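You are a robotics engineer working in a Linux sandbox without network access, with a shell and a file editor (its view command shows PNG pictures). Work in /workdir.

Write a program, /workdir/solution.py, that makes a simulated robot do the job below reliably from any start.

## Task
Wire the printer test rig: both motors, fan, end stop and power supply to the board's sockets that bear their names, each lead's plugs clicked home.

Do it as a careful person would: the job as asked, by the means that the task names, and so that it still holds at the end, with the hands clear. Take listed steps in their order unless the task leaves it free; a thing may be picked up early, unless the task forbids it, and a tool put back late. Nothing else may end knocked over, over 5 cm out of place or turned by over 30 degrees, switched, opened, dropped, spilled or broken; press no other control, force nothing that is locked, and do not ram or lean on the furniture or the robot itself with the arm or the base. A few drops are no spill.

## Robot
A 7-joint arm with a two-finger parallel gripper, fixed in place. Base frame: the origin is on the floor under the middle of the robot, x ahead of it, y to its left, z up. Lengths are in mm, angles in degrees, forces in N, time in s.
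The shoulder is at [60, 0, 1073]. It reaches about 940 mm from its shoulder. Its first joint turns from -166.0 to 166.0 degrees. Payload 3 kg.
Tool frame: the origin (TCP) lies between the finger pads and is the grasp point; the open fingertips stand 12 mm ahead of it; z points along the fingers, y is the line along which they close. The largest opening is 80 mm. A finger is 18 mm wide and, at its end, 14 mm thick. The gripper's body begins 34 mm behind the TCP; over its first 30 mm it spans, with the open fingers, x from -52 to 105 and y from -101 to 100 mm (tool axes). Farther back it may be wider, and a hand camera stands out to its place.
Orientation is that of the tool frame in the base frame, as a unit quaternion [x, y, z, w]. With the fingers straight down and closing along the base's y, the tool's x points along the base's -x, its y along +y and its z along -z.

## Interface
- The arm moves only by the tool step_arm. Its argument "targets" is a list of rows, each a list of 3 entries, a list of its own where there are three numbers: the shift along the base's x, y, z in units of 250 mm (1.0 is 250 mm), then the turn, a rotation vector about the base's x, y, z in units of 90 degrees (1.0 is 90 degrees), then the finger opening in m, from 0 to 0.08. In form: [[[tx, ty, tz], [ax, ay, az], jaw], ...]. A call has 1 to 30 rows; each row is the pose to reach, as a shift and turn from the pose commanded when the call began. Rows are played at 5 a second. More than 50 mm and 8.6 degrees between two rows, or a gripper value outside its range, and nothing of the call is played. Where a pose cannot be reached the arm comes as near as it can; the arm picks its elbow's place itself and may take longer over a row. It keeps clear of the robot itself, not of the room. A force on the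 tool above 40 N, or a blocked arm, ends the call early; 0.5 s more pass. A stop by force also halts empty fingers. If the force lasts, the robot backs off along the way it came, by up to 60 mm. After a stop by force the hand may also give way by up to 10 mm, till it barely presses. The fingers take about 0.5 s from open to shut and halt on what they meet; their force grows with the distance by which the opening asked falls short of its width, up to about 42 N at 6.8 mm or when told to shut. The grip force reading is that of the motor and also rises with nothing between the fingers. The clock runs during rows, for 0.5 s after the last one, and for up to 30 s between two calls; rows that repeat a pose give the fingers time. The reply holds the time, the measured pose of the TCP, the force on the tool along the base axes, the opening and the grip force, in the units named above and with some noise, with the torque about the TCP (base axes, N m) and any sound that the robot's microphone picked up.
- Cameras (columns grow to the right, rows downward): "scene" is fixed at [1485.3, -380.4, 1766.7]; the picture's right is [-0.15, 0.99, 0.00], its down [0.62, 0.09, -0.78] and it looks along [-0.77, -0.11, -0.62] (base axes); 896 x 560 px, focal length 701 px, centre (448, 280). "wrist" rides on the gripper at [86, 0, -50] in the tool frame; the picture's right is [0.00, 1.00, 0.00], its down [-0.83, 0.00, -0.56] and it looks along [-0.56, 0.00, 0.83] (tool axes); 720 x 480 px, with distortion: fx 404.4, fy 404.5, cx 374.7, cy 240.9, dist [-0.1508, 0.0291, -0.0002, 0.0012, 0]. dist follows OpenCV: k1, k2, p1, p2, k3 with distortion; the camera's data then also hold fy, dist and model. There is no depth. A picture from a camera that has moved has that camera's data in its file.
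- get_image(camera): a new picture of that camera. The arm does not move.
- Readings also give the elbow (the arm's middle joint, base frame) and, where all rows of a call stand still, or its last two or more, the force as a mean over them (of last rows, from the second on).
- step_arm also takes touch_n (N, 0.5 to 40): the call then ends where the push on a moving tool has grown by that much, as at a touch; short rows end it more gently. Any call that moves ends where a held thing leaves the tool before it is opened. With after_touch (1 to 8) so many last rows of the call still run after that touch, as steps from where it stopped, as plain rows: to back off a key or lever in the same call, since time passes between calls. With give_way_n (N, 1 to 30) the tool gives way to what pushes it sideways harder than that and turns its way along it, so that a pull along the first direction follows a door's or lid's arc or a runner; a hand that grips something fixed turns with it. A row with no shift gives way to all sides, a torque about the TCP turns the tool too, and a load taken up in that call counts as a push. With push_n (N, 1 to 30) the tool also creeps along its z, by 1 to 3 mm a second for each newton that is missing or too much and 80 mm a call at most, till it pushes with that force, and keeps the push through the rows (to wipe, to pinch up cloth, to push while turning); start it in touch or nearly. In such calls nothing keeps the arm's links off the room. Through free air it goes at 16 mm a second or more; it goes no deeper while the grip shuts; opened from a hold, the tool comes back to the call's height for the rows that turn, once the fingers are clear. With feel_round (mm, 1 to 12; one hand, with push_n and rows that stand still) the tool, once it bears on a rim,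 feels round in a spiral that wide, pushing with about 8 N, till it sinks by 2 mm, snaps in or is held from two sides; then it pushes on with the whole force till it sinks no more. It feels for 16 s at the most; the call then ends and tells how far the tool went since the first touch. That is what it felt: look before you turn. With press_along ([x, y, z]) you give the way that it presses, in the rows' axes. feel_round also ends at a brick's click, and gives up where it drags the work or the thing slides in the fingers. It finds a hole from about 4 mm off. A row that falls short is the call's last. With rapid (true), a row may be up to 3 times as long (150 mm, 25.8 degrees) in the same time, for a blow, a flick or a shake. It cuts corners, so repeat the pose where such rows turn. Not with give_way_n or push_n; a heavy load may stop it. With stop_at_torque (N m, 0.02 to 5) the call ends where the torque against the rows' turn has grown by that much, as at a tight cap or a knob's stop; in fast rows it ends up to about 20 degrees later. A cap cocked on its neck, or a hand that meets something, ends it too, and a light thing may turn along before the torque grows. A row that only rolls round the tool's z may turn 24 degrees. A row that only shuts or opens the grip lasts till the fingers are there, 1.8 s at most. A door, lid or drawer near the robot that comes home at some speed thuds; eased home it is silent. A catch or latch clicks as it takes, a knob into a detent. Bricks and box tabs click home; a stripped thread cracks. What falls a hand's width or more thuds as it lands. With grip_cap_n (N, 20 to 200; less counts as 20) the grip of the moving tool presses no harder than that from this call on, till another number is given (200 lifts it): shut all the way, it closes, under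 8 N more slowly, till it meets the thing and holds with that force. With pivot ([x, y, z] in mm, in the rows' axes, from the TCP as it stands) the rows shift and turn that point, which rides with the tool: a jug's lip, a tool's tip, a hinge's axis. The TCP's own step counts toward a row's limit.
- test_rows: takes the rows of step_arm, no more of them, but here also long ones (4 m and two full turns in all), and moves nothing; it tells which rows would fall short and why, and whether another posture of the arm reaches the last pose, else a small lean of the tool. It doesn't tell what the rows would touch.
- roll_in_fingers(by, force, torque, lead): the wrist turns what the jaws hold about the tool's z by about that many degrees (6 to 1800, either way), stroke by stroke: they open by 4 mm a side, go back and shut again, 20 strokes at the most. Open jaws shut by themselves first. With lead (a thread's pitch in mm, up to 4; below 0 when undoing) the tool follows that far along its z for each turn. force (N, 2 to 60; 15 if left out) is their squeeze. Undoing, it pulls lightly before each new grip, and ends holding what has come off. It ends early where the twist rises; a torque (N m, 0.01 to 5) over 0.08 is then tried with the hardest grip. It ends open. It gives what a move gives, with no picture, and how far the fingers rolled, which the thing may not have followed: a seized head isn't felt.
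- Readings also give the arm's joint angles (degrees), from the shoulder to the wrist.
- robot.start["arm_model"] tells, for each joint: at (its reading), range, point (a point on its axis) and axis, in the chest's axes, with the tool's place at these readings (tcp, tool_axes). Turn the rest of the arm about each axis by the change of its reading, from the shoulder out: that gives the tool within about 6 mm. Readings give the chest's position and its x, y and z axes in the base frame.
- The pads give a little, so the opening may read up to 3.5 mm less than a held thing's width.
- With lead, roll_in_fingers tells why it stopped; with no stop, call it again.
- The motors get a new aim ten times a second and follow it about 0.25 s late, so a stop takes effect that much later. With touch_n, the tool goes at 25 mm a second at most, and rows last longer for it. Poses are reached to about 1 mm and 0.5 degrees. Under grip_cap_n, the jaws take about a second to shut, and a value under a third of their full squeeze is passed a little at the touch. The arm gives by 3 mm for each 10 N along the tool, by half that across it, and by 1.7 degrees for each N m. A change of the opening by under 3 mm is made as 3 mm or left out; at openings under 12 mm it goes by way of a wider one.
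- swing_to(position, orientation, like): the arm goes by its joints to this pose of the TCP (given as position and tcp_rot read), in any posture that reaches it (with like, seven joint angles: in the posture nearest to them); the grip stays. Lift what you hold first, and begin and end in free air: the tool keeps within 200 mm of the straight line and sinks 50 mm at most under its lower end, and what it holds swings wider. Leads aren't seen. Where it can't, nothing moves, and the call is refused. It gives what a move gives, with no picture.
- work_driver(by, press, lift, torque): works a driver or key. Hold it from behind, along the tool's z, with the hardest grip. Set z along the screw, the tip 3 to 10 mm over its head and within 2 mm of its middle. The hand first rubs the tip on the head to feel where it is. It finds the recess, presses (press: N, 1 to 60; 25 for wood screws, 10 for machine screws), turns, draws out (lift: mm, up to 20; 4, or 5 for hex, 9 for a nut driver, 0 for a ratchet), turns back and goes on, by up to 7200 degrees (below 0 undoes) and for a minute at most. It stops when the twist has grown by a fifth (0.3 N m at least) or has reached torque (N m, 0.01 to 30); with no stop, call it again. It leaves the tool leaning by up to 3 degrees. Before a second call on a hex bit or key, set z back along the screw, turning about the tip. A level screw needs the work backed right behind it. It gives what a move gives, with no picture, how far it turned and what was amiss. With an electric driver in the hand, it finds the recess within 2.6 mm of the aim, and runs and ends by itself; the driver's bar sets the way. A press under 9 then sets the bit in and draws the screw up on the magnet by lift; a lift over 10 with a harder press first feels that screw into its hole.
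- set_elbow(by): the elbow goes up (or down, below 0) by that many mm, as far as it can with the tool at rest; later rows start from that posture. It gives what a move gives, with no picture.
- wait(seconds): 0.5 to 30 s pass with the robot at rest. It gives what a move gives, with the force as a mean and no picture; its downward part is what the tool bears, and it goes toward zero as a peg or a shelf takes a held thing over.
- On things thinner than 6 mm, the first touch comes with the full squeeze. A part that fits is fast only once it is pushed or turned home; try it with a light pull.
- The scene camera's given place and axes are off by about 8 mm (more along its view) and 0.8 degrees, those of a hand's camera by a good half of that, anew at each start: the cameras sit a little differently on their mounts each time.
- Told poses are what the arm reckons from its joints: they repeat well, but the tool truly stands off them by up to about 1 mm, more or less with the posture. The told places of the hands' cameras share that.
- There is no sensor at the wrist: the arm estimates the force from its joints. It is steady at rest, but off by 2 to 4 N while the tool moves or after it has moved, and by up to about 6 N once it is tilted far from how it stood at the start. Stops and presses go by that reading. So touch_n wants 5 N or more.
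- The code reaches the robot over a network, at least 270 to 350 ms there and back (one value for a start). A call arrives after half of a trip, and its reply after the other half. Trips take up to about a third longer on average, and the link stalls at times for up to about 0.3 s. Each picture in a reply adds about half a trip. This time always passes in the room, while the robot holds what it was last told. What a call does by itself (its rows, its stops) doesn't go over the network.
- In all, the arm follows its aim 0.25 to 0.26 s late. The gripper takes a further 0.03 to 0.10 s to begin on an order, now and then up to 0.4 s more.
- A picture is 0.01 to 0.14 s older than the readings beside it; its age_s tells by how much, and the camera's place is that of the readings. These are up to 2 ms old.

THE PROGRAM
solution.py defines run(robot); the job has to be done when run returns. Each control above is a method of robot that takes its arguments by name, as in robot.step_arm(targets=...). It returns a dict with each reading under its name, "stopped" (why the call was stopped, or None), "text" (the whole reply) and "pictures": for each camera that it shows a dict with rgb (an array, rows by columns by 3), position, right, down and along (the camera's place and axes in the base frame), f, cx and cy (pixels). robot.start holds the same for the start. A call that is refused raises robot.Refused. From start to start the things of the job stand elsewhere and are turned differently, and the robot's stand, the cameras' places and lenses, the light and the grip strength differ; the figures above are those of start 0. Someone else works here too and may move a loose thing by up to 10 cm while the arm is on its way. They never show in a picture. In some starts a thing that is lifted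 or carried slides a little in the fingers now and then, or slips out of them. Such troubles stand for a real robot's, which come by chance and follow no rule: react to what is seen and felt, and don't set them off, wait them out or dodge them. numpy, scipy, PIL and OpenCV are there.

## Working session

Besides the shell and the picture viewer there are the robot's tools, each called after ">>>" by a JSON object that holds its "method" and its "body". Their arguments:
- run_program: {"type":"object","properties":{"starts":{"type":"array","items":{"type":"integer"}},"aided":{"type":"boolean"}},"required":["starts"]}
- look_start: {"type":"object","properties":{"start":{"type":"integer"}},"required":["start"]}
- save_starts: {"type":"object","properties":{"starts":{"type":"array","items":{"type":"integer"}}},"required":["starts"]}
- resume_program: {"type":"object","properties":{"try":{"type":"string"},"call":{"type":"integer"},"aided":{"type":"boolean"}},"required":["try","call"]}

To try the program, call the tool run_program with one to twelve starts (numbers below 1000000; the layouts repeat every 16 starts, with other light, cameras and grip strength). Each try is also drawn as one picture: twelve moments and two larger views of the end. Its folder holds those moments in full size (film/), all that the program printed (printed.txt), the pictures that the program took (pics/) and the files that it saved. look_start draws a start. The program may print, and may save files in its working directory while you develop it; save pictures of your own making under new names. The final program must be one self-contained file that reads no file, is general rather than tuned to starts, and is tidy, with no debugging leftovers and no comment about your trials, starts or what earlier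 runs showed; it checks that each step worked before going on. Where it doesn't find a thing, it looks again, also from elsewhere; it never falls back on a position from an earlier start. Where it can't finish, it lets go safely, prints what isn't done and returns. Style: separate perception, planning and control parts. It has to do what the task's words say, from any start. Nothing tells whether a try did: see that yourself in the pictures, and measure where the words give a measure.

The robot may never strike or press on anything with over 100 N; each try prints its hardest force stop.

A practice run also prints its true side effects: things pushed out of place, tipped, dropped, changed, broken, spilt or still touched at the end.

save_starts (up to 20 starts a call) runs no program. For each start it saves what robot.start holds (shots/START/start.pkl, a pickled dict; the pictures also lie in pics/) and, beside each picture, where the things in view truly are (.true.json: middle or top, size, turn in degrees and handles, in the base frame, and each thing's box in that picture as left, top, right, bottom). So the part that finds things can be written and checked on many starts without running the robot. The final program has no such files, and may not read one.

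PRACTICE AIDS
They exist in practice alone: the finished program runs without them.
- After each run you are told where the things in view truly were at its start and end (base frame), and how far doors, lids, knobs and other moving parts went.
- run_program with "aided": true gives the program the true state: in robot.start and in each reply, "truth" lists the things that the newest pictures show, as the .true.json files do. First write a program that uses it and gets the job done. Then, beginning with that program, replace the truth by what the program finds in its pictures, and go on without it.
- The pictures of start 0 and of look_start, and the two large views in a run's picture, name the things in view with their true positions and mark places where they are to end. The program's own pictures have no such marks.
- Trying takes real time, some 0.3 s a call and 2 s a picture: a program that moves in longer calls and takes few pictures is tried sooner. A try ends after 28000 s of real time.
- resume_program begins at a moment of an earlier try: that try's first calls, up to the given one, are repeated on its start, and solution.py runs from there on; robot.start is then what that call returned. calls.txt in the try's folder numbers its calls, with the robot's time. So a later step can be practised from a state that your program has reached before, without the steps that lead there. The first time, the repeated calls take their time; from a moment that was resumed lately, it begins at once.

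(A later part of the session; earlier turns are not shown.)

```bash
cd /workdir; cat src/b2_plugs.py src/b3_held.py
```

```text
# ---- loose plugs

Sighting = namedtuple('Sighting', 'pose score')

LOOKALIKES = {colour: [PARTS[n] for n, s in SOCKETS.items() if s.colour == colour] for colour in ('red', 'yellow', 'white')}
LOOKALIKES['red'] += [PARTS['switch board']]
LOOKALIKES['white'] += [PARTS[n] for n in ('supply', 'left motor', 'right motor', 'heat sinks')] + LABELS
LOOKALIKES['green'] = [PARTS['board']] + [PARTS[n] + [[39, -2, 0], [2, 2, 2]] for n in ('left motor', 'right motor')]
LOOKALIKES['blue'] = []


def first_hit(origin, rays, blocks):
    """How far each ray goes till it meets one of the boxes."""
    hit = np.full(len(rays), np.inf)
    for block in blocks:
        t = (block[:, None] - origin) / np.where(rays == 0, 1e-9, rays)
        near, far = t.min(0).max(1), t.max(0).min(1)
        hit = np.minimum(hit, np.where((near < far) & (near > 0), near, np.inf))
    return hit


def ends_on_lookalike(origin, rays, colour):
    """Which rays end on a part of the rig that has a lead's colour."""
    alike = first_hit(origin, rays, [block + [[-1], [1]] for block in LOOKALIKES[colour]])
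    return np.isfinite(alike) & (alike <= first_hit(origin, rays, PARTS.values()))


def halves(pixels):
    """The middles of a patch's two halves, for two plugs that lie side by side."""
    spread = pixels - pixels.mean(0)
    side = spread @ np.linalg.eigh(spread.T @ spread)[1][:, 1] > 0
    return [pixels[side].mean(0), pixels[~side].mean(0)]


def blobs(view, colour, height=20, blocks=()):
    """Rays to the patches of that colour, outside the blocks, that have a plug's size at that height; cords are too thin."""
    ahead = view.pose.R[:, 2]
    scale = view.scale(view.pose.p + ahead * (view.pose.p[2] - height) / max(0.4, -ahead[2]))
    disc = cv2.getStructuringElement(cv2.MORPH_ELLIPSE, (int(3.3 * scale) * 2 + 1,) * 2)
    mask = cv2.morphologyEx(np.uint8(view.colour(colour) * view.free > 0.5), cv2.MORPH_CLOSE, np.ones((3, 3), np.uint8))
    for block in blocks:
        if view.shows(corners(block), -150).all():
            cv2.fillConvexPoly(mask, cv2.convexHull(np.int32(view.project(corners(block)))), 0)
    count, labels = cv2.connectedComponents(cv2.morphologyEx(mask, cv2.MORPH_OPEN, disc))
    middles = []
    for label in range(1, count):
        pixels = np.argwhere(labels == label)[:, ::-1]
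        area = len(pixels) / scale ** 2
        if 50 < area < 1800:
            middles.append(pixels.mean(0))
        if 600 < area < 1800:
            middles += halves(pixels)
    return view.rays(middles) if middles else np.zeros((0, 3))


def plug_places(views, colour):
    """Places above the bench where two views agree on a plug-sized patch of that colour."""
    rays = [np.r_[blobs(view, colour), blobs(view, colour, blocks=LOOKALIKES[colour])] for view in views]
    found = []
    for i, j in itertools.combinations(range(len(views)), 2):
        a, b = views[i].pose.p, views[j].pose.p
        for u, v in itertools.product(rays[i], rays[j]):
            s, t = np.linalg.lstsq(np.c_[u, -v], b - a, rcond=None)[0]
            place, gap = (a + s * u + b + t * v) / 2, norm(a + s * u - b - t * v)
            inside = any(box_distance(place, block) < 2.5 for block in LOOKALIKES[colour] + [PARTS['board']])
            if gap < 5 and min(s, t) > 60 and not inside and any(box_distance(place, block) < 0 for block in WORK_AREA):
                found.append((gap - norm(a - b) / 50, place))
    places = []
    for _, place in sorted(found, key=lambda f: f[0]):
        if all(norm(place - other) > 8 for other in places) and colour_fill(views, colour, place) > 0.6:
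            places.append(place)
    return places


def outline_distance(pixels, points):
    """About how far each pixel lies outside the convex outline of the points."""
    hull = points[cv2.convexHull(np.float32(points), returnPoints=False)[:, 0]]
    edges = np.roll(hull, -1, 0) - hull
    normals = edges[:, ::-1] * [1, -1] / (norm(edges, axis=1, keepdims=True) + 1e-9)
    return (normals @ pixels.T - (hull * normals).sum(1)[:, None]).max(0)


class PlugModel:
    """A plug as it shows, in convex pieces with rounded edges: body, nose, black strain relief and the cord's beginning."""

    def __init__(self, lead):
        square = np.array([[1, 1], [1, -1], [-1, -1], [-1, 1]] * 2)
        ring = np.array([(turn(Z, angle) @ X)[:2] for angle in range(0, 360, 45)])
        w, t = np.array(lead.nose) * [0.46, 0.5] + [0.16, 0.1]
        pieces = [[(square * [7.5, 5.0], -0.5), (square * [7.5, 5.0], -19.4)],
                  [(square[:4] * [w, t], -2), (square[:4] * [w, t], 5.95), (square * [w - 0.95, t - 0.95], 6.9)],
                  [(ring * 3.56, -19.7), (ring * 2.48, -25.7)],
                  [(square * 0.8, -26.6), (square * 0.8, -32)]]
        self.cores = np.array([[(x, y, z) for outline, z in piece for x, y in outline] for piece in pieces])
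        self.radii = np.array([0.35, 0.0, 0.0, 0.9])
        self.colour = lead.colour


class Patch:
    """The part of a view round a place, short of the places beside it, for comparing with a plug's outline."""

    def __init__(self, view, place, model, mm, beside):
        self.view, self.model, self.scale = view, model, view.scale(place)
        self.soft = max(1.2, mm * self.scale)
        steps = np.arange(-27, 27.1, mm) * self.scale
        pixels = np.stack(np.meshgrid(steps, steps), -1).reshape(-1, 2)
        middle = view.project(place)
        self.pixels = pixels[norm(pixels, axis=1) < 27.1 * self.scale] + middle
        rays, origin = view.rays(self.pixels), view.pose.p
        usable = (first_hit(origin, rays, PARTS.values()) > norm(place - origin) - 6) & ~ends_on_lookalike(origin, rays, model.colour)
        for other in map(view.project, beside):
            if norm(other - middle) > 15 * self.scale:
                usable &= norm(self.pixels - other, axis=1) > norm(self.pixels - middle, axis=1)
        self.weight = view.read(view.free, self.pixels) * usable
        self.colour, self.black = (view.read(view.colour(name), self.pixels) for name in (model.colour, 'black'))

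    def draw(self, pose, grow=0.0):
        """Where the lead's colour and the black should show."""
        outlines = self.view.project(pose(self.model.cores))
        body, nose, relief, cord = (ramp(outline_distance(self.pixels, points) - (r + grow) * self.scale, self.soft, -self.soft)
                                    for points, r in zip(outlines, self.model.radii))
        solid = np.maximum(body, nose)
        if pose.R[:, 2] @ (pose.p - self.view.pose.p) > 0:
            return np.maximum(solid * (1 - relief), cord), relief * (1 - cord)
        return np.maximum(solid, cord * (1 - relief)), relief * (1 - solid)

    def misses(self, pose):
        colour, black = self.draw(pose)
        return np.r_[(colour - self.colour) * self.weight, 0.7 * black * (1 - self.black) * self.weight]

    def agreement(self, pose):
        """The share of the plug that is in sight, and how well its outline fits there (1 at best)."""
        inner, wide = self.draw(pose, -0.5)[0], sum(self.draw(pose, 3.0))
        ring = np.clip(wide - sum(self.draw(pose, 0.7)), 0, 1) * self.weight
        seen = inner * self.weight
        return seen.sum() / (inner.sum() + 1), seen @ self.colour / (seen.sum() + 1) - ring @ self.colour / (ring.sum() + 1)


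def plug_turns():
    """A coarse spread of the ways that a plug can be turned."""
    for dip, count in ((-30, 12), (0, 18), (25, 16), (50, 12), (75, 6)):
        for yaw, roll in itertools.product(np.arange(count) * 360 / count, (90, 45, 0, -45)):
            yield turn(Z, yaw) @ turn(Y, 90 + dip) @ turn(Z, roll)


PLUG_TURNS = list(plug_turns())


def settle(patches, pose, rounds):
    """The pose near that one whose outline fits the patches best, and what is left of the misfit."""
    middle = pose(PLUG_MIDDLE)

    def moved(six):
        R = turn(six[3:], 5) @ pose.R
        return Pose(R, middle + six[:3] - R @ PLUG_MIDDLE)

    def misses(six):
        trial = moved(six)
        sunk = min(0.0, trial(corners(PLUG_BODY))[:, 2].min() + 0.5)
        return np.concatenate([patch.misses(trial) for patch in patches] + [[sunk], six * 0.03])

    six, miss = np.zeros(6), misses(np.zeros(6))
    for _ in range(rounds):
        slope = np.array([(misses(six + step) - miss) / 0.15 for step in np.eye(6) * 0.15])
        step = np.linalg.solve(slope @ slope.T + 0.3 * np.eye(6), -slope @ miss)
        tries = [(misses(six + step * k), six + step * k) for k in (2.0, 1.0, 0.4)]
        better, there = min(tries, key=lambda t: t[0] @ t[0])
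        if better @ better > miss @ miss - 0.02:
            break
        miss, six = better, there
    return moved(six), miss @ miss


def refine_plug(views, lead, pose, beside):
    """A plug's pose from the views that show it, starting at that pose."""
    model, middle = PlugModel(lead), pose(PLUG_MIDDLE)
    patches = [Patch(view, middle, model, 0.6, beside) for view in views if view.shows(middle)]
    pose, _ = settle(patches, pose, 8)
    fits = [fit for share, fit in (patch.agreement(pose) for patch in patches) if share > 0.5]
    return Sighting(pose, (np.mean(fits) + min(fits)) / 2 if len(fits) > 1 else 0.0)


def fit_plug(views, lead, place, beside):
    """The plug at about that place, whichever way it is turned."""
    model = PlugModel(lead)
    patches = [Patch(view, place, model, 1.3, beside) for view in views if view.shows(place)]
    poses = [Pose(R, place - R @ (PLUG_MIDDLE + Z)) for R in PLUG_TURNS]
    costs = [sum(norm(patch.misses(pose)) ** 2 for patch in patches) for pose in poses]
    starts = []
    for k in np.argsort(costs):
        if all(norm(poses[k].R[:, 2] - s.R[:, 2]) > 0.6 or abs(poses[k].R[:, 0] @ s.R[:, 0]) < 0.8 for s in starts):
            starts.append(poses[k])
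            if len(starts) == 6:
                break
    pose, _ = min((settle(patches, start, 8) for start in starts), key=lambda fit: fit[1])
    return refine_plug(views, lead, pose, beside)


def find_plugs(views, lead, taken=()):
    """The loose plugs of that lead that the views show; those in the sockets named are left out."""
    known, places = [seated(name)(PLUG_MIDDLE) for name in taken], plug_places(views, lead.colour)[:10]
    sightings, found = [], []
    for place in places:
        if all(norm(place - other) > 14 for other in known + [s.pose(PLUG_MIDDLE) for s in sightings if s.score > 0.8]):
            sightings.append(fit_plug(views, lead, place, places))
    for sighting in sorted(sightings, key=lambda s: -s.score):
        middle = sighting.pose(PLUG_MIDDLE)
        if sighting.score > 0.66 and all(norm(middle - other) > 12 for other in known) and box_distance(middle, PARTS['board']) > 3.5:
            found.append(sighting.pose)
            known.append(middle)
    return found[:2]


def colour_fill(views, colour, place):
    """How much of that colour the views show round a place."""
    ball = place + corners(box(-2.5, 2.5, -2.5, 2.5, -2.5, 2.5))
    return np.mean([view.sample(view.colour(colour), ball).mean() for view in views
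                    if view.sample(view.free, place[None])[0] > 0.5] or [0])


def find_hanging(view, lead, expected):
    """Where the plug hangs that is expected at about that place and just that height."""
    rays = blobs(view, lead.colour, expected[2])
    places = view.pose.p + rays * (expected[2] - view.pose.p[2]) / rays[:, 2:]
    return min((place for place in places if norm(place - expected) < 65), key=lambda place: norm(place - expected), default=expected)


def lead_points(views, lead, block):
    """The points in a block that the views, or all but one in six of them, show in the lead's colour."""
    points = np.stack(np.meshgrid(*(np.arange(lo, hi, 2.0) for lo, hi in block.T)), -1).reshape(-1, 3)
    spare = np.full(len(points), len(views) // 6)
    for view in views:
        spare -= view.sample(cv2.dilate(view.colour(lead.colour), np.ones((2, 2))) * view.free, points) < 0.6
        points, spare = points[spare >= 0], spare[spare >= 0]
    for view in views:
        spare -= ends_on_lookalike(view.pose.p, points - view.pose.p, lead.colour)
    return points[(spare >= 0) & np.all([box_distance(points, part) > 1 for part in PARTS.values()], 0)]


def leads_near(views, plug):
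    """Points of cords and other plugs round a plug."""
    middle = plug(PLUG_MIDDLE)
    views = [view for view in views if view.sample(view.free, middle[None])[0] > 0.5]
    block = box(-40, 40, -40, 40, max(2 - middle[2], -14), 12) + middle
    points = np.concatenate([lead_points(views, lead, block) for lead in LEADS])
    points = points[box_distance(plug.inv(points), box(-8, 8, -5.5, 5.5, -34, 7)) > 3.5]
    for view in views:
        own = view.project(plug(corners(box(-8, 8, -5.5, 5.5, -20, 7))))
        points = points[outline_distance(view.project(points), own) > view.scale(middle)]
    return points


def free_strand(views, lead, plug):
    """How far the cord of a plug on the bench runs till it goes under another lead, and where; or 0 and None."""
    step, tail = 0.7, plug([0, 0, -33])
    view = min(views, key=lambda view: norm(view.project(plug([0, 0, -70])) - view.centre))
    x, y = np.meshgrid(*[np.arange(-150, 150, step)] * 2)
    points = np.stack([x + tail[0], y + tail[1], np.full_like(x, 2.5)], -1)
    shown = {other: view.sample(view.colour(other.colour) * view.free, points) > 0.5 for other in LEADS}
    own, others = shown.pop(lead), np.any(list(shown.values()), 0)

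    def gap(mask):
        return cv2.distanceTransform(np.uint8(~mask), cv2.DIST_L2, 3) * step

    _, labels, stats, _ = cv2.connectedComponentsWithStats(np.uint8(own))
    thick = np.isin(labels, labels[gap(~own) > 4])
    cord = own & ~thick & (stats[labels, cv2.CC_STAT_AREA] * step ** 2 > 25)
    strand = cord & (labels == labels.flat[np.argmin(np.where(cord, np.hypot(x, y), np.inf))])
    under = strand & (gap(others) < 2.5) & (gap(cord & ~strand) < 14) & (gap(thick) > 12)
    return (strand.sum() * step ** 2 / CORD_THICKNESS, points[under].mean(0)) if under.any() else (0.0, None)


def cord_stretches(points):
    """The middles and directions of the thin, straight stretches among a lead's points."""
    found = []
    for point in points[np.unique(np.round(points / 6), axis=0, return_index=True)[1]]:
        near = points[norm(points - point, axis=1) < 11]
        if len(near) > 8:
            spread, axes = np.linalg.eigh(np.cov(near.T))
            if spread[1] < 2.4 ** 2 and spread[2] > 4.2 ** 2:
                found.append((near.mean(0), axes[:, 2]))
    return found


def socket_state(views, lead, socket):
    """What the views show of a socket: 'filled' with a plug of the lead, 'empty', or 'hidden'."""
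    body = seated(socket)(skin(box(-5, 5, -3, 3, -17, -6), 3))
    views = [view for view in views if view.shows(body).all() and view.sample(view.free, body).min() > 0.5]
    if sum(find_mouth(view, socket, Pose(), 2) is not None for view in views) > 1:
        return 'empty'
    fills = [view.sample(view.colour(lead.colour), body).mean() for view in views]
    return 'filled' if len(views) > 1 and np.median(fills) > 0.45 else 'hidden'


# ---- a plug between the pads

def slipped(held, x, y, z, degrees):
    """A held plug after a shift and a turn about its middle."""
    R = turn(Y, degrees)
    middle = held(PLUG_MIDDLE)
    return Pose(R, middle + [x, y, z] - R @ middle) @ held


def can_be_held(held):
    return pad_patch(held)[1] > 3 and -130 < stand_angle(held) < 130


Outline = namedtuple('Outline', 'points normals radii worth any_colour')


class HeldPlug:
    """Fits a plug's outline to the edges in a view of the hand; a state is a slip from the expected pose."""

    def __init__(self, view, lead, expected, width, doubt):
        self.view, self.model, self.expected, self.width = view, PlugModel(lead), expected, width
        self.doubt = np.array([doubt[0], 2, doubt[0], doubt[1]])
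        self.slopes = {}
        for sigma in (1.6, 0.8):
            soft = cv2.GaussianBlur(np.sqrt(view.rgb + 8), (0, 0), sigma)
            self.slopes[sigma] = [cv2.Sobel(soft, cv2.CV_32F, *order) * sigma / 8 for order in ((1, 0), (0, 1))]
        hue = cv2.GaussianBlur(view.rgb + 6, (0, 0), 0.8)
        hue /= hue.sum(2, keepdims=True)
        own = np.median(view.sample(hue, view.tool(expected(skin(box(-4, 4, -1, 1, -14, -6), 2)))), 0)
        self.alike = np.float32(ramp(norm(hue - own, axis=2), 0.04 + 0.5 * norm(own - 1 / 3), 0.015 + 0.2 * norm(own - 1 / 3)))

    def edge_strength(self, sigma, pixels, outline):
        """How clearly the plug ends at those pixels; the last but one axis runs along the outline."""
        right, down = (self.view.read(slope, pixels) for slope in self.slopes[sigma])
        inside = np.maximum(self.view.read(self.alike, pixels - 2.5 * sigma * outline.normals), outline.any_colour)
        return norm(right * outline.normals[:, :1] + down * outline.normals[:, 1:], axis=-1) * (0.25 + 0.75 * inside)

    def outline(self, held):
        """The edges of the silhouette and of the body's nearest face: tool-frame points, outward in the picture."""
        view = self.view
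        pieces = list(held(self.model.cores[:3]))
        towards = held.R[:, :2].T @ (CAMERA_AT - held.p) * abs(held.R[1, 1::-1])
        side = np.argmax(abs(towards))
        pieces.append(pieces[0][self.model.cores[0][:, side] * towards[side] > 0])
        radii = self.model.radii[[0, 1, 2, 0]]
        shapes, scale = [view.project(view.tool(piece)) for piece in pieces], view.scale(view.tool(held.p))
        rows = []
        for k, (piece, shape) in enumerate(zip(pieces, shapes)):
            order = cv2.convexHull(np.float32(shape), returnPoints=False)[:, 0]
            for i, j in zip(order, np.roll(order, -1)):
                edge = shape[j] - shape[i]
                if norm(edge) < 3 or (k == 3 and abs(edge[1]) > abs(edge[0])):
                    continue
                count = int(norm(edge) / 3) + 1
                along = (np.arange(count)[:, None] + 0.5) / count
                normal = edge[::-1] * [1, -1] / norm(edge)
                pixels = shape[i] + along * edge + normal * radii[k] * scale
                bare = pixels[:, 1] < view.size[1] - 6
                for m in {0, 1, 2} - {k} if k < 3 else ():
                    bare &= outline_distance(pixels, shapes[m]) > (radii[m] + 0.5) * scale
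                rows += [(*point, *normal, radii[k], k) for point in (piece[i] + along * (piece[j] - piece[i]))[bare]]
        points, normals, radii, piece = np.split(np.array(rows), [3, 5, 6], axis=1)
        middle, half = held(PLUG_MIDDLE)[1], self.width / 2 - radii[:, 0]
        pinched = (piece[:, 0] == 0) & (abs(normals[:, 0]) > 0.7) & (abs(points[:, 0]) < 10) & (points[:, 2] < 12.5)
        points[pinched, 1] = np.clip(points[:, 1], middle - half, middle + half)[pinched]
        return Outline(points, normals, radii, np.where(pinched, 0.3, 1.0), (piece[:, 0] == 2) | (normals[:, 1] > 0.7))

    def shown(self, points, outline):
        local = self.view.pose.inv(self.view.tool(points))
        return self.view.pixels_of(local) + outline.normals * outline.radii * self.view.focal[0] / local[..., 2:]

    def unlikeliness(self, states):
        return np.log1p(((states / self.doubt) ** 2).sum(-1))

    def search(self):
        """The best states on a coarse grid, one for each of three ranges of the angle."""
        view = self.view
        shifts = np.stack(np.meshgrid(np.arange(-8, 8.1, 1.0), (-1, 0, 1), np.arange(-8.25, 8.3, 0.75)), -1).reshape(-1, 1, 3)
        inside = np.concatenate([skin(box(-5, 5, -3, 3, -17, -3), 5), skin(box(-1, 1, -1, 1, 1, 5), 2)])
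        best = []
        for degrees in np.arange(-35, 36, 5):
            held = slipped(self.expected, 0, 0, 0, degrees)
            outline = self.outline(held)
            strength = self.edge_strength(1.6, self.shown(outline.points + shifts, outline), outline)
            states = np.c_[shifts[:, 0], np.full(len(shifts), degrees)]
            score = np.average(strength / (strength + 0.35), 1, outline.worth) - 0.012 * self.unlikeliness(states)
            score += 0.25 * view.sample(self.alike, view.tool(held(inside) + shifts)).mean(1)
            best.append((score.max(), *states[np.argmax(score)]))
        return [np.array(max(best[k:k + 5])[1:]) for k in (0, 5, 10)]

    def refine(self, state):
        """The state near that one whose outline lies on edges, and the share that does, less where its colour goes on."""
        for reach in (5, 4, 3, 2):
            steps = np.arange(-reach, reach + 0.01, 0.2)[:, None]
            held = slipped(self.expected, *state)
            outline = self.outline(held)
            pixels = self.shown(outline.points, outline)
            strength = self.edge_strength(0.8, pixels + steps[:, None] * outline.normals, outline)
            peak = np.argmax(strength * (1 - 0.25 * (steps / reach) ** 2), 0)
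            height = strength[peak, np.arange(len(peak))]
            weight = outline.worth * (abs(steps[peak, 0]) < reach - 0.1) * height / (height + 0.3)
            edges, own = pixels + steps[peak] * outline.normals, held.inv(outline.points)

            def misses(s):
                off = ((self.shown(slipped(self.expected, *s)(own), outline) - edges) * outline.normals).sum(1)
                return np.r_[off * weight, s / self.doubt * 0.5]

            fit = least_squares(misses, state, loss='soft_l1', f_scale=0.3, xtol=1e-3)
            state = fit.x
        share = np.average((abs(fit.fun[:-4]) < 0.7 * weight) & (height > 0.15), weights=outline.worth)
        beyond = self.view.read(self.alike, edges + 7 * outline.normals)
        return state, share - 0.25 * np.average(beyond, weights=1e-6 + (outline.worth > 0.5) * (outline.normals[:, 1] < 0.5))


def find_held(view, lead, expected, width, doubt):
    """The pose of the plug in the tool frame, which may be off the expected one by about doubt (mm, degrees)."""
    plug = HeldPlug(view, lead, expected, width, doubt)
    fits = [plug.refine(state) for state in [np.zeros(4)] + plug.search()]
    fits = [fit for fit in fits if can_be_held(slipped(expected, *fit[0]))] + [(np.zeros(4), 0.3)]
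    state, score = max(fits, key=lambda fit: fit[1] - 0.04 * plug.unlikeliness(fit[0]))
    return Sighting(slipped(expected, *state), score)
```

```bash
cd /workdir; cat src/c_plan.py src/d_ctrl.py
```

```text
# ======================================================================================================
# Planning
# ======================================================================================================

Grasp = namedtuple('Grasp', 'pose approach opening width held cost')
Wall = namedtuple('Wall', 'point height')
Posture = namedtuple('Posture', 'azimuth stretch bend twist')

STAND_ANGLES = (25, 21, 17, 13, 9, 5)           # between the fingers and a plug that has been stood up
READY = 11                                      # how far off that angle a plug still goes in with ease
STEEPEST = 105                                  # the greatest angle from which it can be stood up
OVERSHOOT = 2                                   # makes up for the pads' give while a plug is stood up
LEAST_HOOK = 3.2                                # how far at least its nose has to reach down behind the wall
LEAST_BEND = 16                                 # with a straighter wrist the arm's last joints wind up
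MOST_CANT = (23, 33)                            # beyond it the pads jam on a plug's edges: across its width, its thickness
BODY_MARGIN = 3
APPROACH = 45                                   # the length of the straight way in to a grasp
PINCH_OPENING = 14                              # the fingers' opening round a cord
HOPELESS = 20                                   # the cost of a grasp that only serves to move a plug
ON_SUPPLY = (95, 137, 41)
# Level places within a cord's length of each socket, where the lead's other plug can wait.
PARKING = {
    'board Y MOTOR': [ON_SUPPLY], 'Y MOTOR': [(58, -195, 0)],
    'board FAN': [(88, 146, 41)], 'FAN': [(60, -225, 0)],
    'board POWER': [(55, 215, 0), ON_SUPPLY], 'POWER SUPPLY': [(48, 230, 0)],
    'board X MOTOR': [(78, -225, 0), (15, -225, 0)], 'X MOTOR': [(80, 146, 41)],
    'board END STOP': [(72, -212, 0), (15, -205, 0)], 'END STOP': [(43, -245, 0)],
}
GRASP_ANGLES = np.array(list(itertools.product(range(0, 360, 10), (-30, -20, -10, 0, 8, 16, 24, 32), range(-24, 25, 8))))
GRASP_TURNS = np.array([hand_turn(*angles) for angles in GRASP_ANGLES])


def hand_body_points():
    grow = np.array([[-BODY_MARGIN], [BODY_MARGIN]])
    rim = np.concatenate([np.linspace(a, b, 8) for a, b in zip(CAMERA_OUTLINE, CAMERA_OUTLINE[1:])])
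    camera = [np.c_[rim[:, 0] + 1, np.full(len(rim), y), rim[:, 1] + BODY_MARGIN] for y in (-15, -5, 5, 15)]
    return np.concatenate([skin(b + grow, step) for b, step in zip(HAND_BLOCKS, (9, 10, 25))] + camera)


HAND_BODY = hand_body_points()


def hand_points(opening):
    return np.concatenate([skin(b, 4.6) for b in finger_blocks(opening)] + [HAND_BODY])


def plug_points(lead):
    return np.concatenate([skin(PLUG_BODY, 5), skin(nose_box(lead), 4)])


def upright(angle, across=0):
    """The best pose in the tool frame for a plug that is held across its width (0) or its thickness (1)."""
    R = turn(Y, angle) @ turn(Z, 0 if across else 90)
    return Pose(R, [-1, 0, 8] - R @ PLUG_MIDDLE)


def winding(pose, tether):
    """How far a cord has to go round the fingers from the held plug to the place where it is fast."""
    return 0.0 if tether is None else wrap(heading(tether - pose.p) - hand_angles(pose.R)[0])


def swivel(held, degrees):
    """A held plug after a small turn by a push on its nose: it turns about a point behind the pads' patch."""
    R = turn(Y, degrees)
    centre = pad_patch(held)[0] - Z * 3
    return Pose(R, centre - R @ centre) @ held


class Swing:
    """How the hand turns a held plug about its nose, which is hooked behind a wall that looks along y."""

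    def __init__(self, lead, held, goal, wall, lean, margin):
        self.wall, self.lean, self.turns, self.tips, self.plugs = wall, lean, [], [], []
        nose = corners(nose_box(lead))[1::2]
        tip = nose[np.argmax(held(nose) @ turn(Y, stand_angle(held)) @ X)]
        start, end = stand_angle(held), goal - OVERSHOOT
        self.depth = 6.0
        for angle in np.linspace(start, end, max(2, int((start - end) / 4) + 2)):
            R = hand_turn(90, np.interp(angle - end, (0, 50), (min(lean, end + 6), lean)))
            held = swivel(held, angle - stand_angle(held))
            self.turns.append(R)
            self.plugs.append(held)
            self.tips.append(held(tip) * [1, 0, 1])
            _, ahead, above = R @ (PAD[1] * [1, 0, 1] - self.tips[-1])
            self.depth = min(self.depth, wall.height - np.ptp(held(nose) @ R[2]), above - margin if ahead < 0.5 else np.inf)
        self.depth = max(self.depth, LEAST_HOOK)
        self.last = len(self.turns) - 1

    def pose(self, step, ahead=0):
        """The hand's pose that pushes the plug on by some steps, yet stays as low as the step that it is at."""
        k = min(step + ahead, self.last)
        R = self.turns[k]
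        aside, down = R @ self.tips[k], R @ self.tips[step] + Z * self.depth
        return Pose(R, self.wall.point - [*aside[:2], down[2]])

    def step_at(self, pose):
        """How many steps the wall must have turned the plug with the hand at that pose."""
        return max(0, int((pose(self.tips)[:, 1] < self.wall.point[1] + 0.4).sum()) - 1)


class Planner:
    """Knows what stands where and what the arm reaches; works out poses and ways for the hand."""

    def __init__(self, shoulder):
        self.shoulder = shoulder
        self.plugged = set()

    # ---- room and reach

    def clearance(self, points):
        """The least distance from the points to the bench, the rig and the plugs that are in."""
        blocks = [BENCH, *PARTS.values(), *BEHIND_RIG]
        for name in self.plugged:
            blocks += [box(-5.5, 5.5, -8, 8, 0, 20) + SOCKETS[name].top, box(-3, 3, -3, 3, 20, 29) + SOCKETS[name].top]
        points = points[points[:, 2] < 130]
        if not len(points):
            return 30.0
        low, high = points.min(0) - 30, points.max(0) + 30
        near = [b for b in blocks if (b[0] < high).all() and (b[1] > low).all()]
        return min([30.0] + [box_distance(points[points[:, 2] < b[1, 2] + 30], b).min(initial=30) for b in near])

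    def yaw_middle(self, p):
        """The hand's yaw at which its last joint is in the middle of its range."""
        return heading(p - self.shoulder) - TWIST_MIDDLE

    def posture(self, pose):
        """With the elbow up: the wrist's bearing and distance from the shoulder, its bend and the last joint."""
        along = pose.R[:, 2]
        flange = pose.p - HAND_LENGTH * along - self.shoulder
        forearm, first = flange, None
        for _ in range(4):
            outward = forearm - along * (forearm @ along)
            wrist = flange - WRIST_OFFSET * outward / norm(outward)
            stretch, azimuth = norm(wrist), heading(wrist)
            d = np.clip(stretch, 100, UPPER_ARM + FOREARM - 1)
            at_wrist = np.arccos((d * d + FOREARM ** 2 - UPPER_ARM ** 2) / (2 * d * FOREARM))
            slope = np.arcsin(wrist[2] / stretch) - at_wrist - np.radians(FOREARM_OFFSET)
            forearm = np.r_[wrist[:2] / norm(wrist[:2]) * np.cos(slope), np.sin(slope)]
            bend = np.degrees(np.arccos(forearm @ along))
            first = first or Posture(azimuth, stretch, 0.0, wrap(azimuth - hand_angles(pose.R)[0], TWIST_MIDDLE))
            if bend < 12 or forearm @ outward < 0:
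                return first._replace(bend=bend * np.sign(forearm @ outward))
        twist = np.degrees(np.arctan2(outward @ pose.R[:, 1], -outward @ pose.R[:, 0]))
        return Posture(azimuth, stretch, bend, wrap(twist, TWIST_MIDDLE))

    def strain(self, pose):
        """Under 0 where the arm takes the pose with ease, over 1 where it can't."""
        _, stretch, bend, twist = self.posture(pose)
        return max((stretch - 692) / 20, (250 - stretch) / 25, (LEAST_BEND - bend) / 30, (abs(twist - TWIST_MIDDLE) - 145) / 14)

    def eased(self, pose):
        """The pose, leaning as much more as the reach asks, or as much less as keeps the wrist bent."""
        across = turn(Z, heading(pose.p - self.shoulder)) @ Y
        leaning = [Pose(turn(across, -more) @ pose.R, pose.p) for more in sorted(range(-48, 41, 4), key=abs)]
        return next((pose for pose in leaning if self.strain(pose) <= 0), None) or min(leaning, key=self.strain)

    def level(self, pose):
        """The pose with the fingers as nearly straight down as the arm takes with ease."""
        return self.eased(Pose(hand_turn(hand_angles(pose.R)[0]), pose.p))

    def plain_joints(self, pose):
        """About the joint angles for that pose with the elbow up and the shoulder not wound."""
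        azimuth, _, bend, twist = self.posture(pose)
        return [azimuth, 0, 0, 110, 0, bend, twist]

    def plug_angle(self, socket, across=0):
        """The stand angle with which a plug that is so held is best brought to that socket; it may turn out steeper."""
        def cost(angle):
            home = seated(socket) @ upright(angle).inv
            return max(0.0, self.strain(Pose(hand_turn(0, angle), home.p))) + (not self.insertions(upright(angle - READY), socket))

        def cramped(angle):
            return sum(not self.insertions(upright(angle + more, 1), socket) for more in (3, 8))

        best = min(STAND_ANGLES, key=cost)
        return min(STAND_ANGLES[STAND_ANGLES.index(best):], key=cramped) if across else best

    def takes(self, socket, across):
        """Whether there is room for the hand at that socket with a plug that is so held."""
        return bool(self.insertions(upright(self.plug_angle(socket, across) + 3, across), socket))

    def stands(self, held, socket):
        """Whether the held plug needs no more standing up for that socket."""
        over = stand_angle(held) - self.plug_angle(socket, held_across(held))
        return over < 4 or (over <= READY and bool(self.insertions(held, socket)))

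    def between(self, a, b, mm=45.0, degrees=8.0):
        """Poses from a (not included) to b, which keep the last joint within its range."""
        ends = [hand_angles(pose.R) for pose in (a, b)]
        for angles, pose in zip(ends, (a, b)):
            angles[0] = wrap(angles[0], self.yaw_middle(pose.p - HAND_LENGTH * pose.R[:, 2]))
        change = ends[1] - ends[0]
        swing = np.hypot(abs(change[0]) + abs(change[2]), change[1])
        n = max(1, int(np.ceil(max(norm(b.p - a.p) / mm, swing / degrees))))
        return [Pose(hand_turn(*(ends[0] + change * k / n)), a.p + (b.p - a.p) * k / n) for k in range(1, n + 1)]

    def way(self, start, goal, points, least=0.0, margin=8.0):
        """Waypoints up, across and down, no higher than it takes to keep the points clear."""
        for z in np.arange(max(least, min(start.p[2], goal.p[2])), 300, 10):
            a, b = (pose + Z * max(0, z - pose.p[2]) for pose in (start, goal))
            if all(self.clearance(pose(points)) >= margin for pose in self.between(a, b, 15, 10)):
                return [a, b, goal]
        return [start, goal]

    def view(self, target, distance, yaw=0.0, lean=0.0):
        """The hand's pose that has the target in the middle of its picture; it leans as its reach asks."""
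        turns = [hand_turn(yaw, lean + more) for more in sorted(range(-30, 41, 5), key=abs)]
        poses = [Pose(R, np.asarray(target, float) - R @ (CAMERA_AT + distance * CAMERA_ALONG)) for R in turns]
        return min(poses, key=lambda pose: max(0.0, self.strain(pose)))

    def tether(self, lead):
        """Where the lead's cord is fast, if one of its plugs is in."""
        for name in (lead.board, lead.device):
            if name in self.plugged:
                return seated(name)([0, 0, PLUG_RELIEF[0, 2]])
        return None

    def under_cord(self, place):
        """Whether the cord of a wired lead may run over that place, where a finger would hook it."""
        ends = [(SOCKETS[lead.board].top, SOCKETS[lead.device].top) for lead in LEADS if {lead.board, lead.device} <= self.plugged]
        return any(norm((np.linspace(a, b, 12) - place)[:, :2], axis=1).min() < 45 for a, b in ends)

    # ---- picking

    def grasp(self, plug, others, socket, missed):
        """The best way to pick that plug for that socket, or None; it shuns other leads' points and missed grasps."""
        goals = [self.plug_angle(socket, across) for across in (0, 1)]
        narrow = 4.0 if self.takes(socket, 1) else HOPELESS
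        choices = []
        for (_, lean, roll), R in zip(GRASP_ANGLES, turn(Z, heading(-plug.R[:, 2])) @ GRASP_TURNS):
            held = Pose(R.T @ plug.R)
            across = held_across(held)
            skew = np.degrees(np.arccos(min(1.0, abs(held.R[1, across]))))
            angle = stand_angle(held)
            canted = np.degrees(np.arctan2(abs(held.R[1, 1 - across]), abs(held.R[1, across])))
            if skew > 38 or canted > MOST_CANT[across] or abs(angle) > 125:
                continue
            work = 1.5 + max(0, angle - 90) / 5 if goals[across] < angle < STEEPEST else HOPELESS
            if abs(angle - goals[across]) < READY:
                work = 0.0
            work += sum(4 for pose in missed if norm(pose.p - plug.p) < 25 and norm(pose.R - R) < 0.4)
            choices.append((work + (skew / 12) ** 2 + abs(lean) / 30 + abs(roll) / 10 + narrow * across, R, across, skew))
        best = None
        for cost, R, across, skew in sorted(choices, key=lambda choice: choice[0]):
            if best and cost >= best.cost:
                break
            width = 2 * PLUG_BODY[1, across]
            for spare, more in ((12, 0.0), (6, 1.0)):
                grasp = self.grasp_with(plug, R, width, width + spare + skew / 3, others)
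                if grasp and (not best or cost + more + grasp.cost < best.cost):
                    best = grasp._replace(cost=cost + more + grasp.cost)
        return best

    def grasp_with(self, plug, R, width, opening, others=np.zeros((0, 3))):
        """The deepest grasp with the hand so turned; its cost is that of its flaws."""
        angle = stand_angle(Pose(R.T @ plug.R))
        sideways = R @ turn(Y, angle - 90 * np.sign(angle)) @ Z
        pose = Pose(R, plug([0, 0, -13]) - R[:, 2] * 6.3)
        if self.strain(pose) > 1:
            return None
        hand = hand_points(opening)
        for _ in range(5):
            missing = 1.0 - self.clearance(pose(hand))
            if missing < 0.05:
                break
            pose = pose + R[:, 2] * -max(0.4, missing)
        held = self.squared(pose.inv @ plug)
        area = pad_patch(held)[1]
        if missing >= 0.05 or area < 80:
            return None
        for approach in (sideways, R[:, 2]):
            if min(self.clearance((pose + approach * -back)(hand)) for back in (8, 18, 30, APPROACH)) >= 0.9:
                between = box(-10, 10, -opening / 2 - 15, opening / 2 + 15, -25, 16)
                in_the_way = (box_distance(pose.inv(others), between) < 0).sum()
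                cost = max(0, 140 - area) / 12 + 2 * max(0, self.strain(pose)) + min(8, np.sqrt(in_the_way))
                return Grasp(pose, approach, opening, width, held, cost)
        return None

    def pinch(self, stretches, leads, ends):
        """The hand's pose that pinches one of those stretches of a cord, near one of its ends and clear of the leads' points."""
        hand, found = hand_points(PINCH_OPENING), []
        between = box(-11, 11, -PINCH_OPENING / 2 - 15, PINCH_OPENING / 2 + 15, -60, 14)
        for (middle, along), side in itertools.product(stretches, (1, -1)):
            pose = self.level(Pose(hand_turn(heading(along * side)), middle))
            pose = pose + pose.R[:, 2] * -3
            for _ in range(4):
                pose = pose + pose.R[:, 2] * min(0.0, self.clearance(pose(hand)))
            depth = PAD[1, 2] - pose.inv(middle)[2]
            if abs(along[2]) > 0.8 or depth < -1 or self.clearance(pose(hand)) < -0.3 or self.strain(pose) > 1:
                continue
            inside = leads[box_distance(pose.inv(leads), between) < 0]
            strays = (norm(np.cross(inside - middle, along), axis=1) > 5).sum()
            far = min([norm(middle - end) for end in ends], default=0)
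            cost = strays / 3 + far / 40 + max(0, 5 - depth) / 2 + 2 * max(0, self.strain(pose)) + abs(hand_angles(pose.R)[0]) / 180
            found.append((cost, pose))
        return min(found, key=lambda f: f[0])[1] if found else None

    def lay_down(self, points, held, spot, cord):
        """The hand's pose that has the held plug just over a spot: nearly lying, its tail to where its cord goes."""
        flat, yaw = float(np.clip(stand_angle(held) - 90, -30, 30)), heading(cord - spot)
        choices = sorted(itertools.product(range(-150, 151, 15), range(0, 61, 5)), key=lambda c: abs(c[0]) + 2 * c[1])
        poses = [Pose(hand_turn(yaw + aside, flat + more), spot) for aside, more in choices if flat + more <= 40]
        lowered = []
        for pose in sorted(poses, key=lambda pose: max(0.0, self.strain(pose)))[:40]:
            pose = pose + (Z * 25 - pose.R @ held(PLUG_MIDDLE))
            for _ in range(6):
                pose = pose + Z * (1.5 - self.clearance(pose(points)))
            lowered.append(pose)
            if pose(held(corners(PLUG_BODY)))[:, 2].min() < spot[2] + 9:
                return pose
        return min(lowered, key=lambda pose: pose.p[2])

    @staticmethod
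    def squared(held):
        """A plug's pose in the tool frame once the pads have closed on it."""
        across = held_across(held)
        axis = held.R[:, across] * np.sign(held.R[1, across])
        R = Rotation.align_vectors([Y], [axis])[0].as_matrix() @ held.R
        return Pose(R, held(PLUG_MIDDLE) * [1, 0, 1] - R @ PLUG_MIDDLE)

    # ---- standing a plug up between the pads

    def walls(self):
        """Upright faces of the rig that look to the left, over which the hand leans with a well bent wrist."""
        for name, socket in SOCKETS.items():
            if name not in self.plugged:
                yield Wall(socket.top + Y * 9.5, socket.height)
        yield Wall(np.r_[56, PARTS['supply'][1, 1:]], 30)

    def swing(self, lead, held, socket, near, margin=2.2, blocked=()):
        """The best way to stand up a plug that is near that place for that socket, or None.

        The fingertips are to pass over the wall by the margin; swings like the blocked ones come last.
        """
        hand, goal, tether = hand_points(16), self.plug_angle(socket, held_across(held)), self.tether(lead)
        found = []
        for wall, lean in itertools.product(self.walls(), (48, 42, 36, 31)):
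            slant = stand_angle(held) - lean
            if slant > 64 or (lean == 48 and slant < 48):
                continue
            swing = Swing(lead, held, goal, wall, lean, margin)
            start = swing.pose(0) + Y * 3
            poses = [start + Z * 15, swing.pose(swing.last)] + [swing.pose(k) for k in range(0, swing.last, 3)]
            wound = abs(winding(poses[1], tether))
            if tether is not None and norm((start.p - tether)[:2]) + wound / 4 > CORD_LENGTH - 55:
                continue
            strain = max(self.strain(pose) for pose in poses)
            poses += [swing.pose(k, 3) + Z * 1.5 for k in range(0, swing.last, 3)]
            if strain > 1 or min(map(self.clearance, [(start @ held)(skin(PLUG_BODY, 5))] + [pose(hand) for pose in poses])) < 0.7:
                continue
            detour = norm((wall.point - near)[:2]) + (0 if tether is None else norm((wall.point - SOCKETS[socket].top)[:2]))
            cost = detour / 70 + max(0, slant - 45) / 5 + 6 - swing.depth + 3 * max(0, strain) + max(0, wound - 150) / 10
            cost += sum(4 + 4 * (lean >= other.lean) for other in blocked if norm(other.wall.point - wall.point) < 1)
            found.append((cost, swing))
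        return min(found, key=lambda f: f[0])[1] if found else None

    def layings(self, lead):
        """The sockets that may take the lead's first plug, each with a place for the second one to wait; on the left first."""
        found, plugged = [], self.plugged
        for first, second in ((lead.board, lead.device), (lead.device, lead.board)):
            self.plugged = plugged - {second} | {first}
            if first == lead.board or self.swing(lead, upright(85) + [4, 0, -1.5], second, SOCKETS[first].top):
                found += [(first, np.array(spot, float)) for spot in PARKING[first]]
        self.plugged = plugged
        return sorted(found, key=lambda laying: laying[1][1] < 0)

    # ---- plugging in

    def insertions(self, held, socket, tether=None):
        """The hand's poses with the held plug home in the socket, the best first."""
        centred = held + Y * -held(PLUG_MIDDLE)[1]
        hand = hand_points(abs(held.R[1]) @ [16, 11, 0] + 3)
        found = []
        for flip in (1, -1):
            pose = seated(socket, flip) @ centred.inv
            room = min(self.clearance((pose + Z * up)(hand)) for up in (0, 15))
            if room > -0.7 and self.clearance(pose(HAND_BODY)) > 0.5 and self.strain(pose) <= 1:
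                cost = max(0, self.strain(pose)) + abs(hand_angles(pose.R)[0]) / 30 + abs(winding(pose, tether)) / 90
                found.append((cost, seated(socket, flip) @ held.inv))
        return [pose for _, pose in sorted(found, key=lambda f: f[0])]


# ======================================================================================================
# Control
# ======================================================================================================

class Arm:
    """Moves the hand through poses that are given in the working frame."""

    def __init__(self, robot):
        self.robot = robot
        self.reply = robot.start
        self.frame = Pose()
        self.jaw = min(80.0, self.reply['width'])
        self.aim = self.pose
        self.sounds = Counter()
        self.hitch = None                       # why the last move ended early

    @property
    def pose(self):
        told = Pose(Rotation.from_quat(self.reply['tcp_rot']).as_matrix(), self.reply['position'])
        return self.frame.inv @ told

    @property
    def width(self):
        return self.reply['width']

    @property
    def grips(self):
        return self.width > 8 and self.width - self.jaw > 0.5 and self.reply['grip_force'] > 5

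    @property
    def pinches(self):
        """Whether the shut fingers hold something as thin as a cord."""
        return self.jaw == 0 and 1.2 < self.width <= 8

    @property
    def force(self):
        return self.frame.R.T @ np.asarray(self.reply.get('mean force', self.reply['ft_force']), float)

    def work_in(self, frame):
        self.aim = frame.inv @ self.frame @ self.aim
        self.frame = frame

    def row(self, pose):
        shift = self.frame.R @ (pose.p - self.aim.p) / 250
        swing = self.frame.R @ turn_vector(pose.R @ self.aim.R.T) / 90
        return [shift.tolist(), swing.tolist(), self.jaw / 1000]

    def note(self, reply):
        """Takes in the reply to a move; tells whether the move came to its end."""
        self.reply = reply
        self.sounds.update(re.findall('snap|pop', str(reply.get('heard', ''))))
        self.hitch = reply['stopped'] or ('a pose is out of reach' if 'out of reach' in reply['text'] else None)
        if self.hitch:
            self.aim = self.pose
        return not self.hitch

    def follow(self, poses, jaw=None, rest=0, **options):
        """Plays the poses as rows; tells whether they were all reached without a stop."""
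        if jaw is not None:
            self.jaw = float(np.clip(jaw, 0, 80))
        poses = list(poses) or [self.aim]
        poses += poses[-1:] * rest
        while poses:
            n = 1
            while n < min(30, len(poses)) and norm(turn_vector(poses[n].R @ self.aim.R.T)) < 165:
                n += 1
            try:
                reply = self.robot.step_arm(targets=[self.row(pose) for pose in poses[:n]], **options)
            except self.robot.Refused as refusal:
                self.hitch = str(refusal)
                return False
            if not self.note(reply):
                return False
            self.aim, poses = poses[n - 1], poses[n:]
        return True

    def change_posture(self, joints):
        """Keeps the hand's pose and takes the posture that is nearest to those joint angles, if there is a way."""
        try:
            self.note(self.robot.swing_to(position=list(self.reply['position']), orientation=list(self.reply['tcp_rot']),
                                          like=[float(angle) for angle in joints]))
        except self.robot.Refused:
            pass
        self.aim = self.pose

    def picture(self, camera='wrist'):
        return self.robot.get_image(camera=camera)['pictures'][camera]
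```

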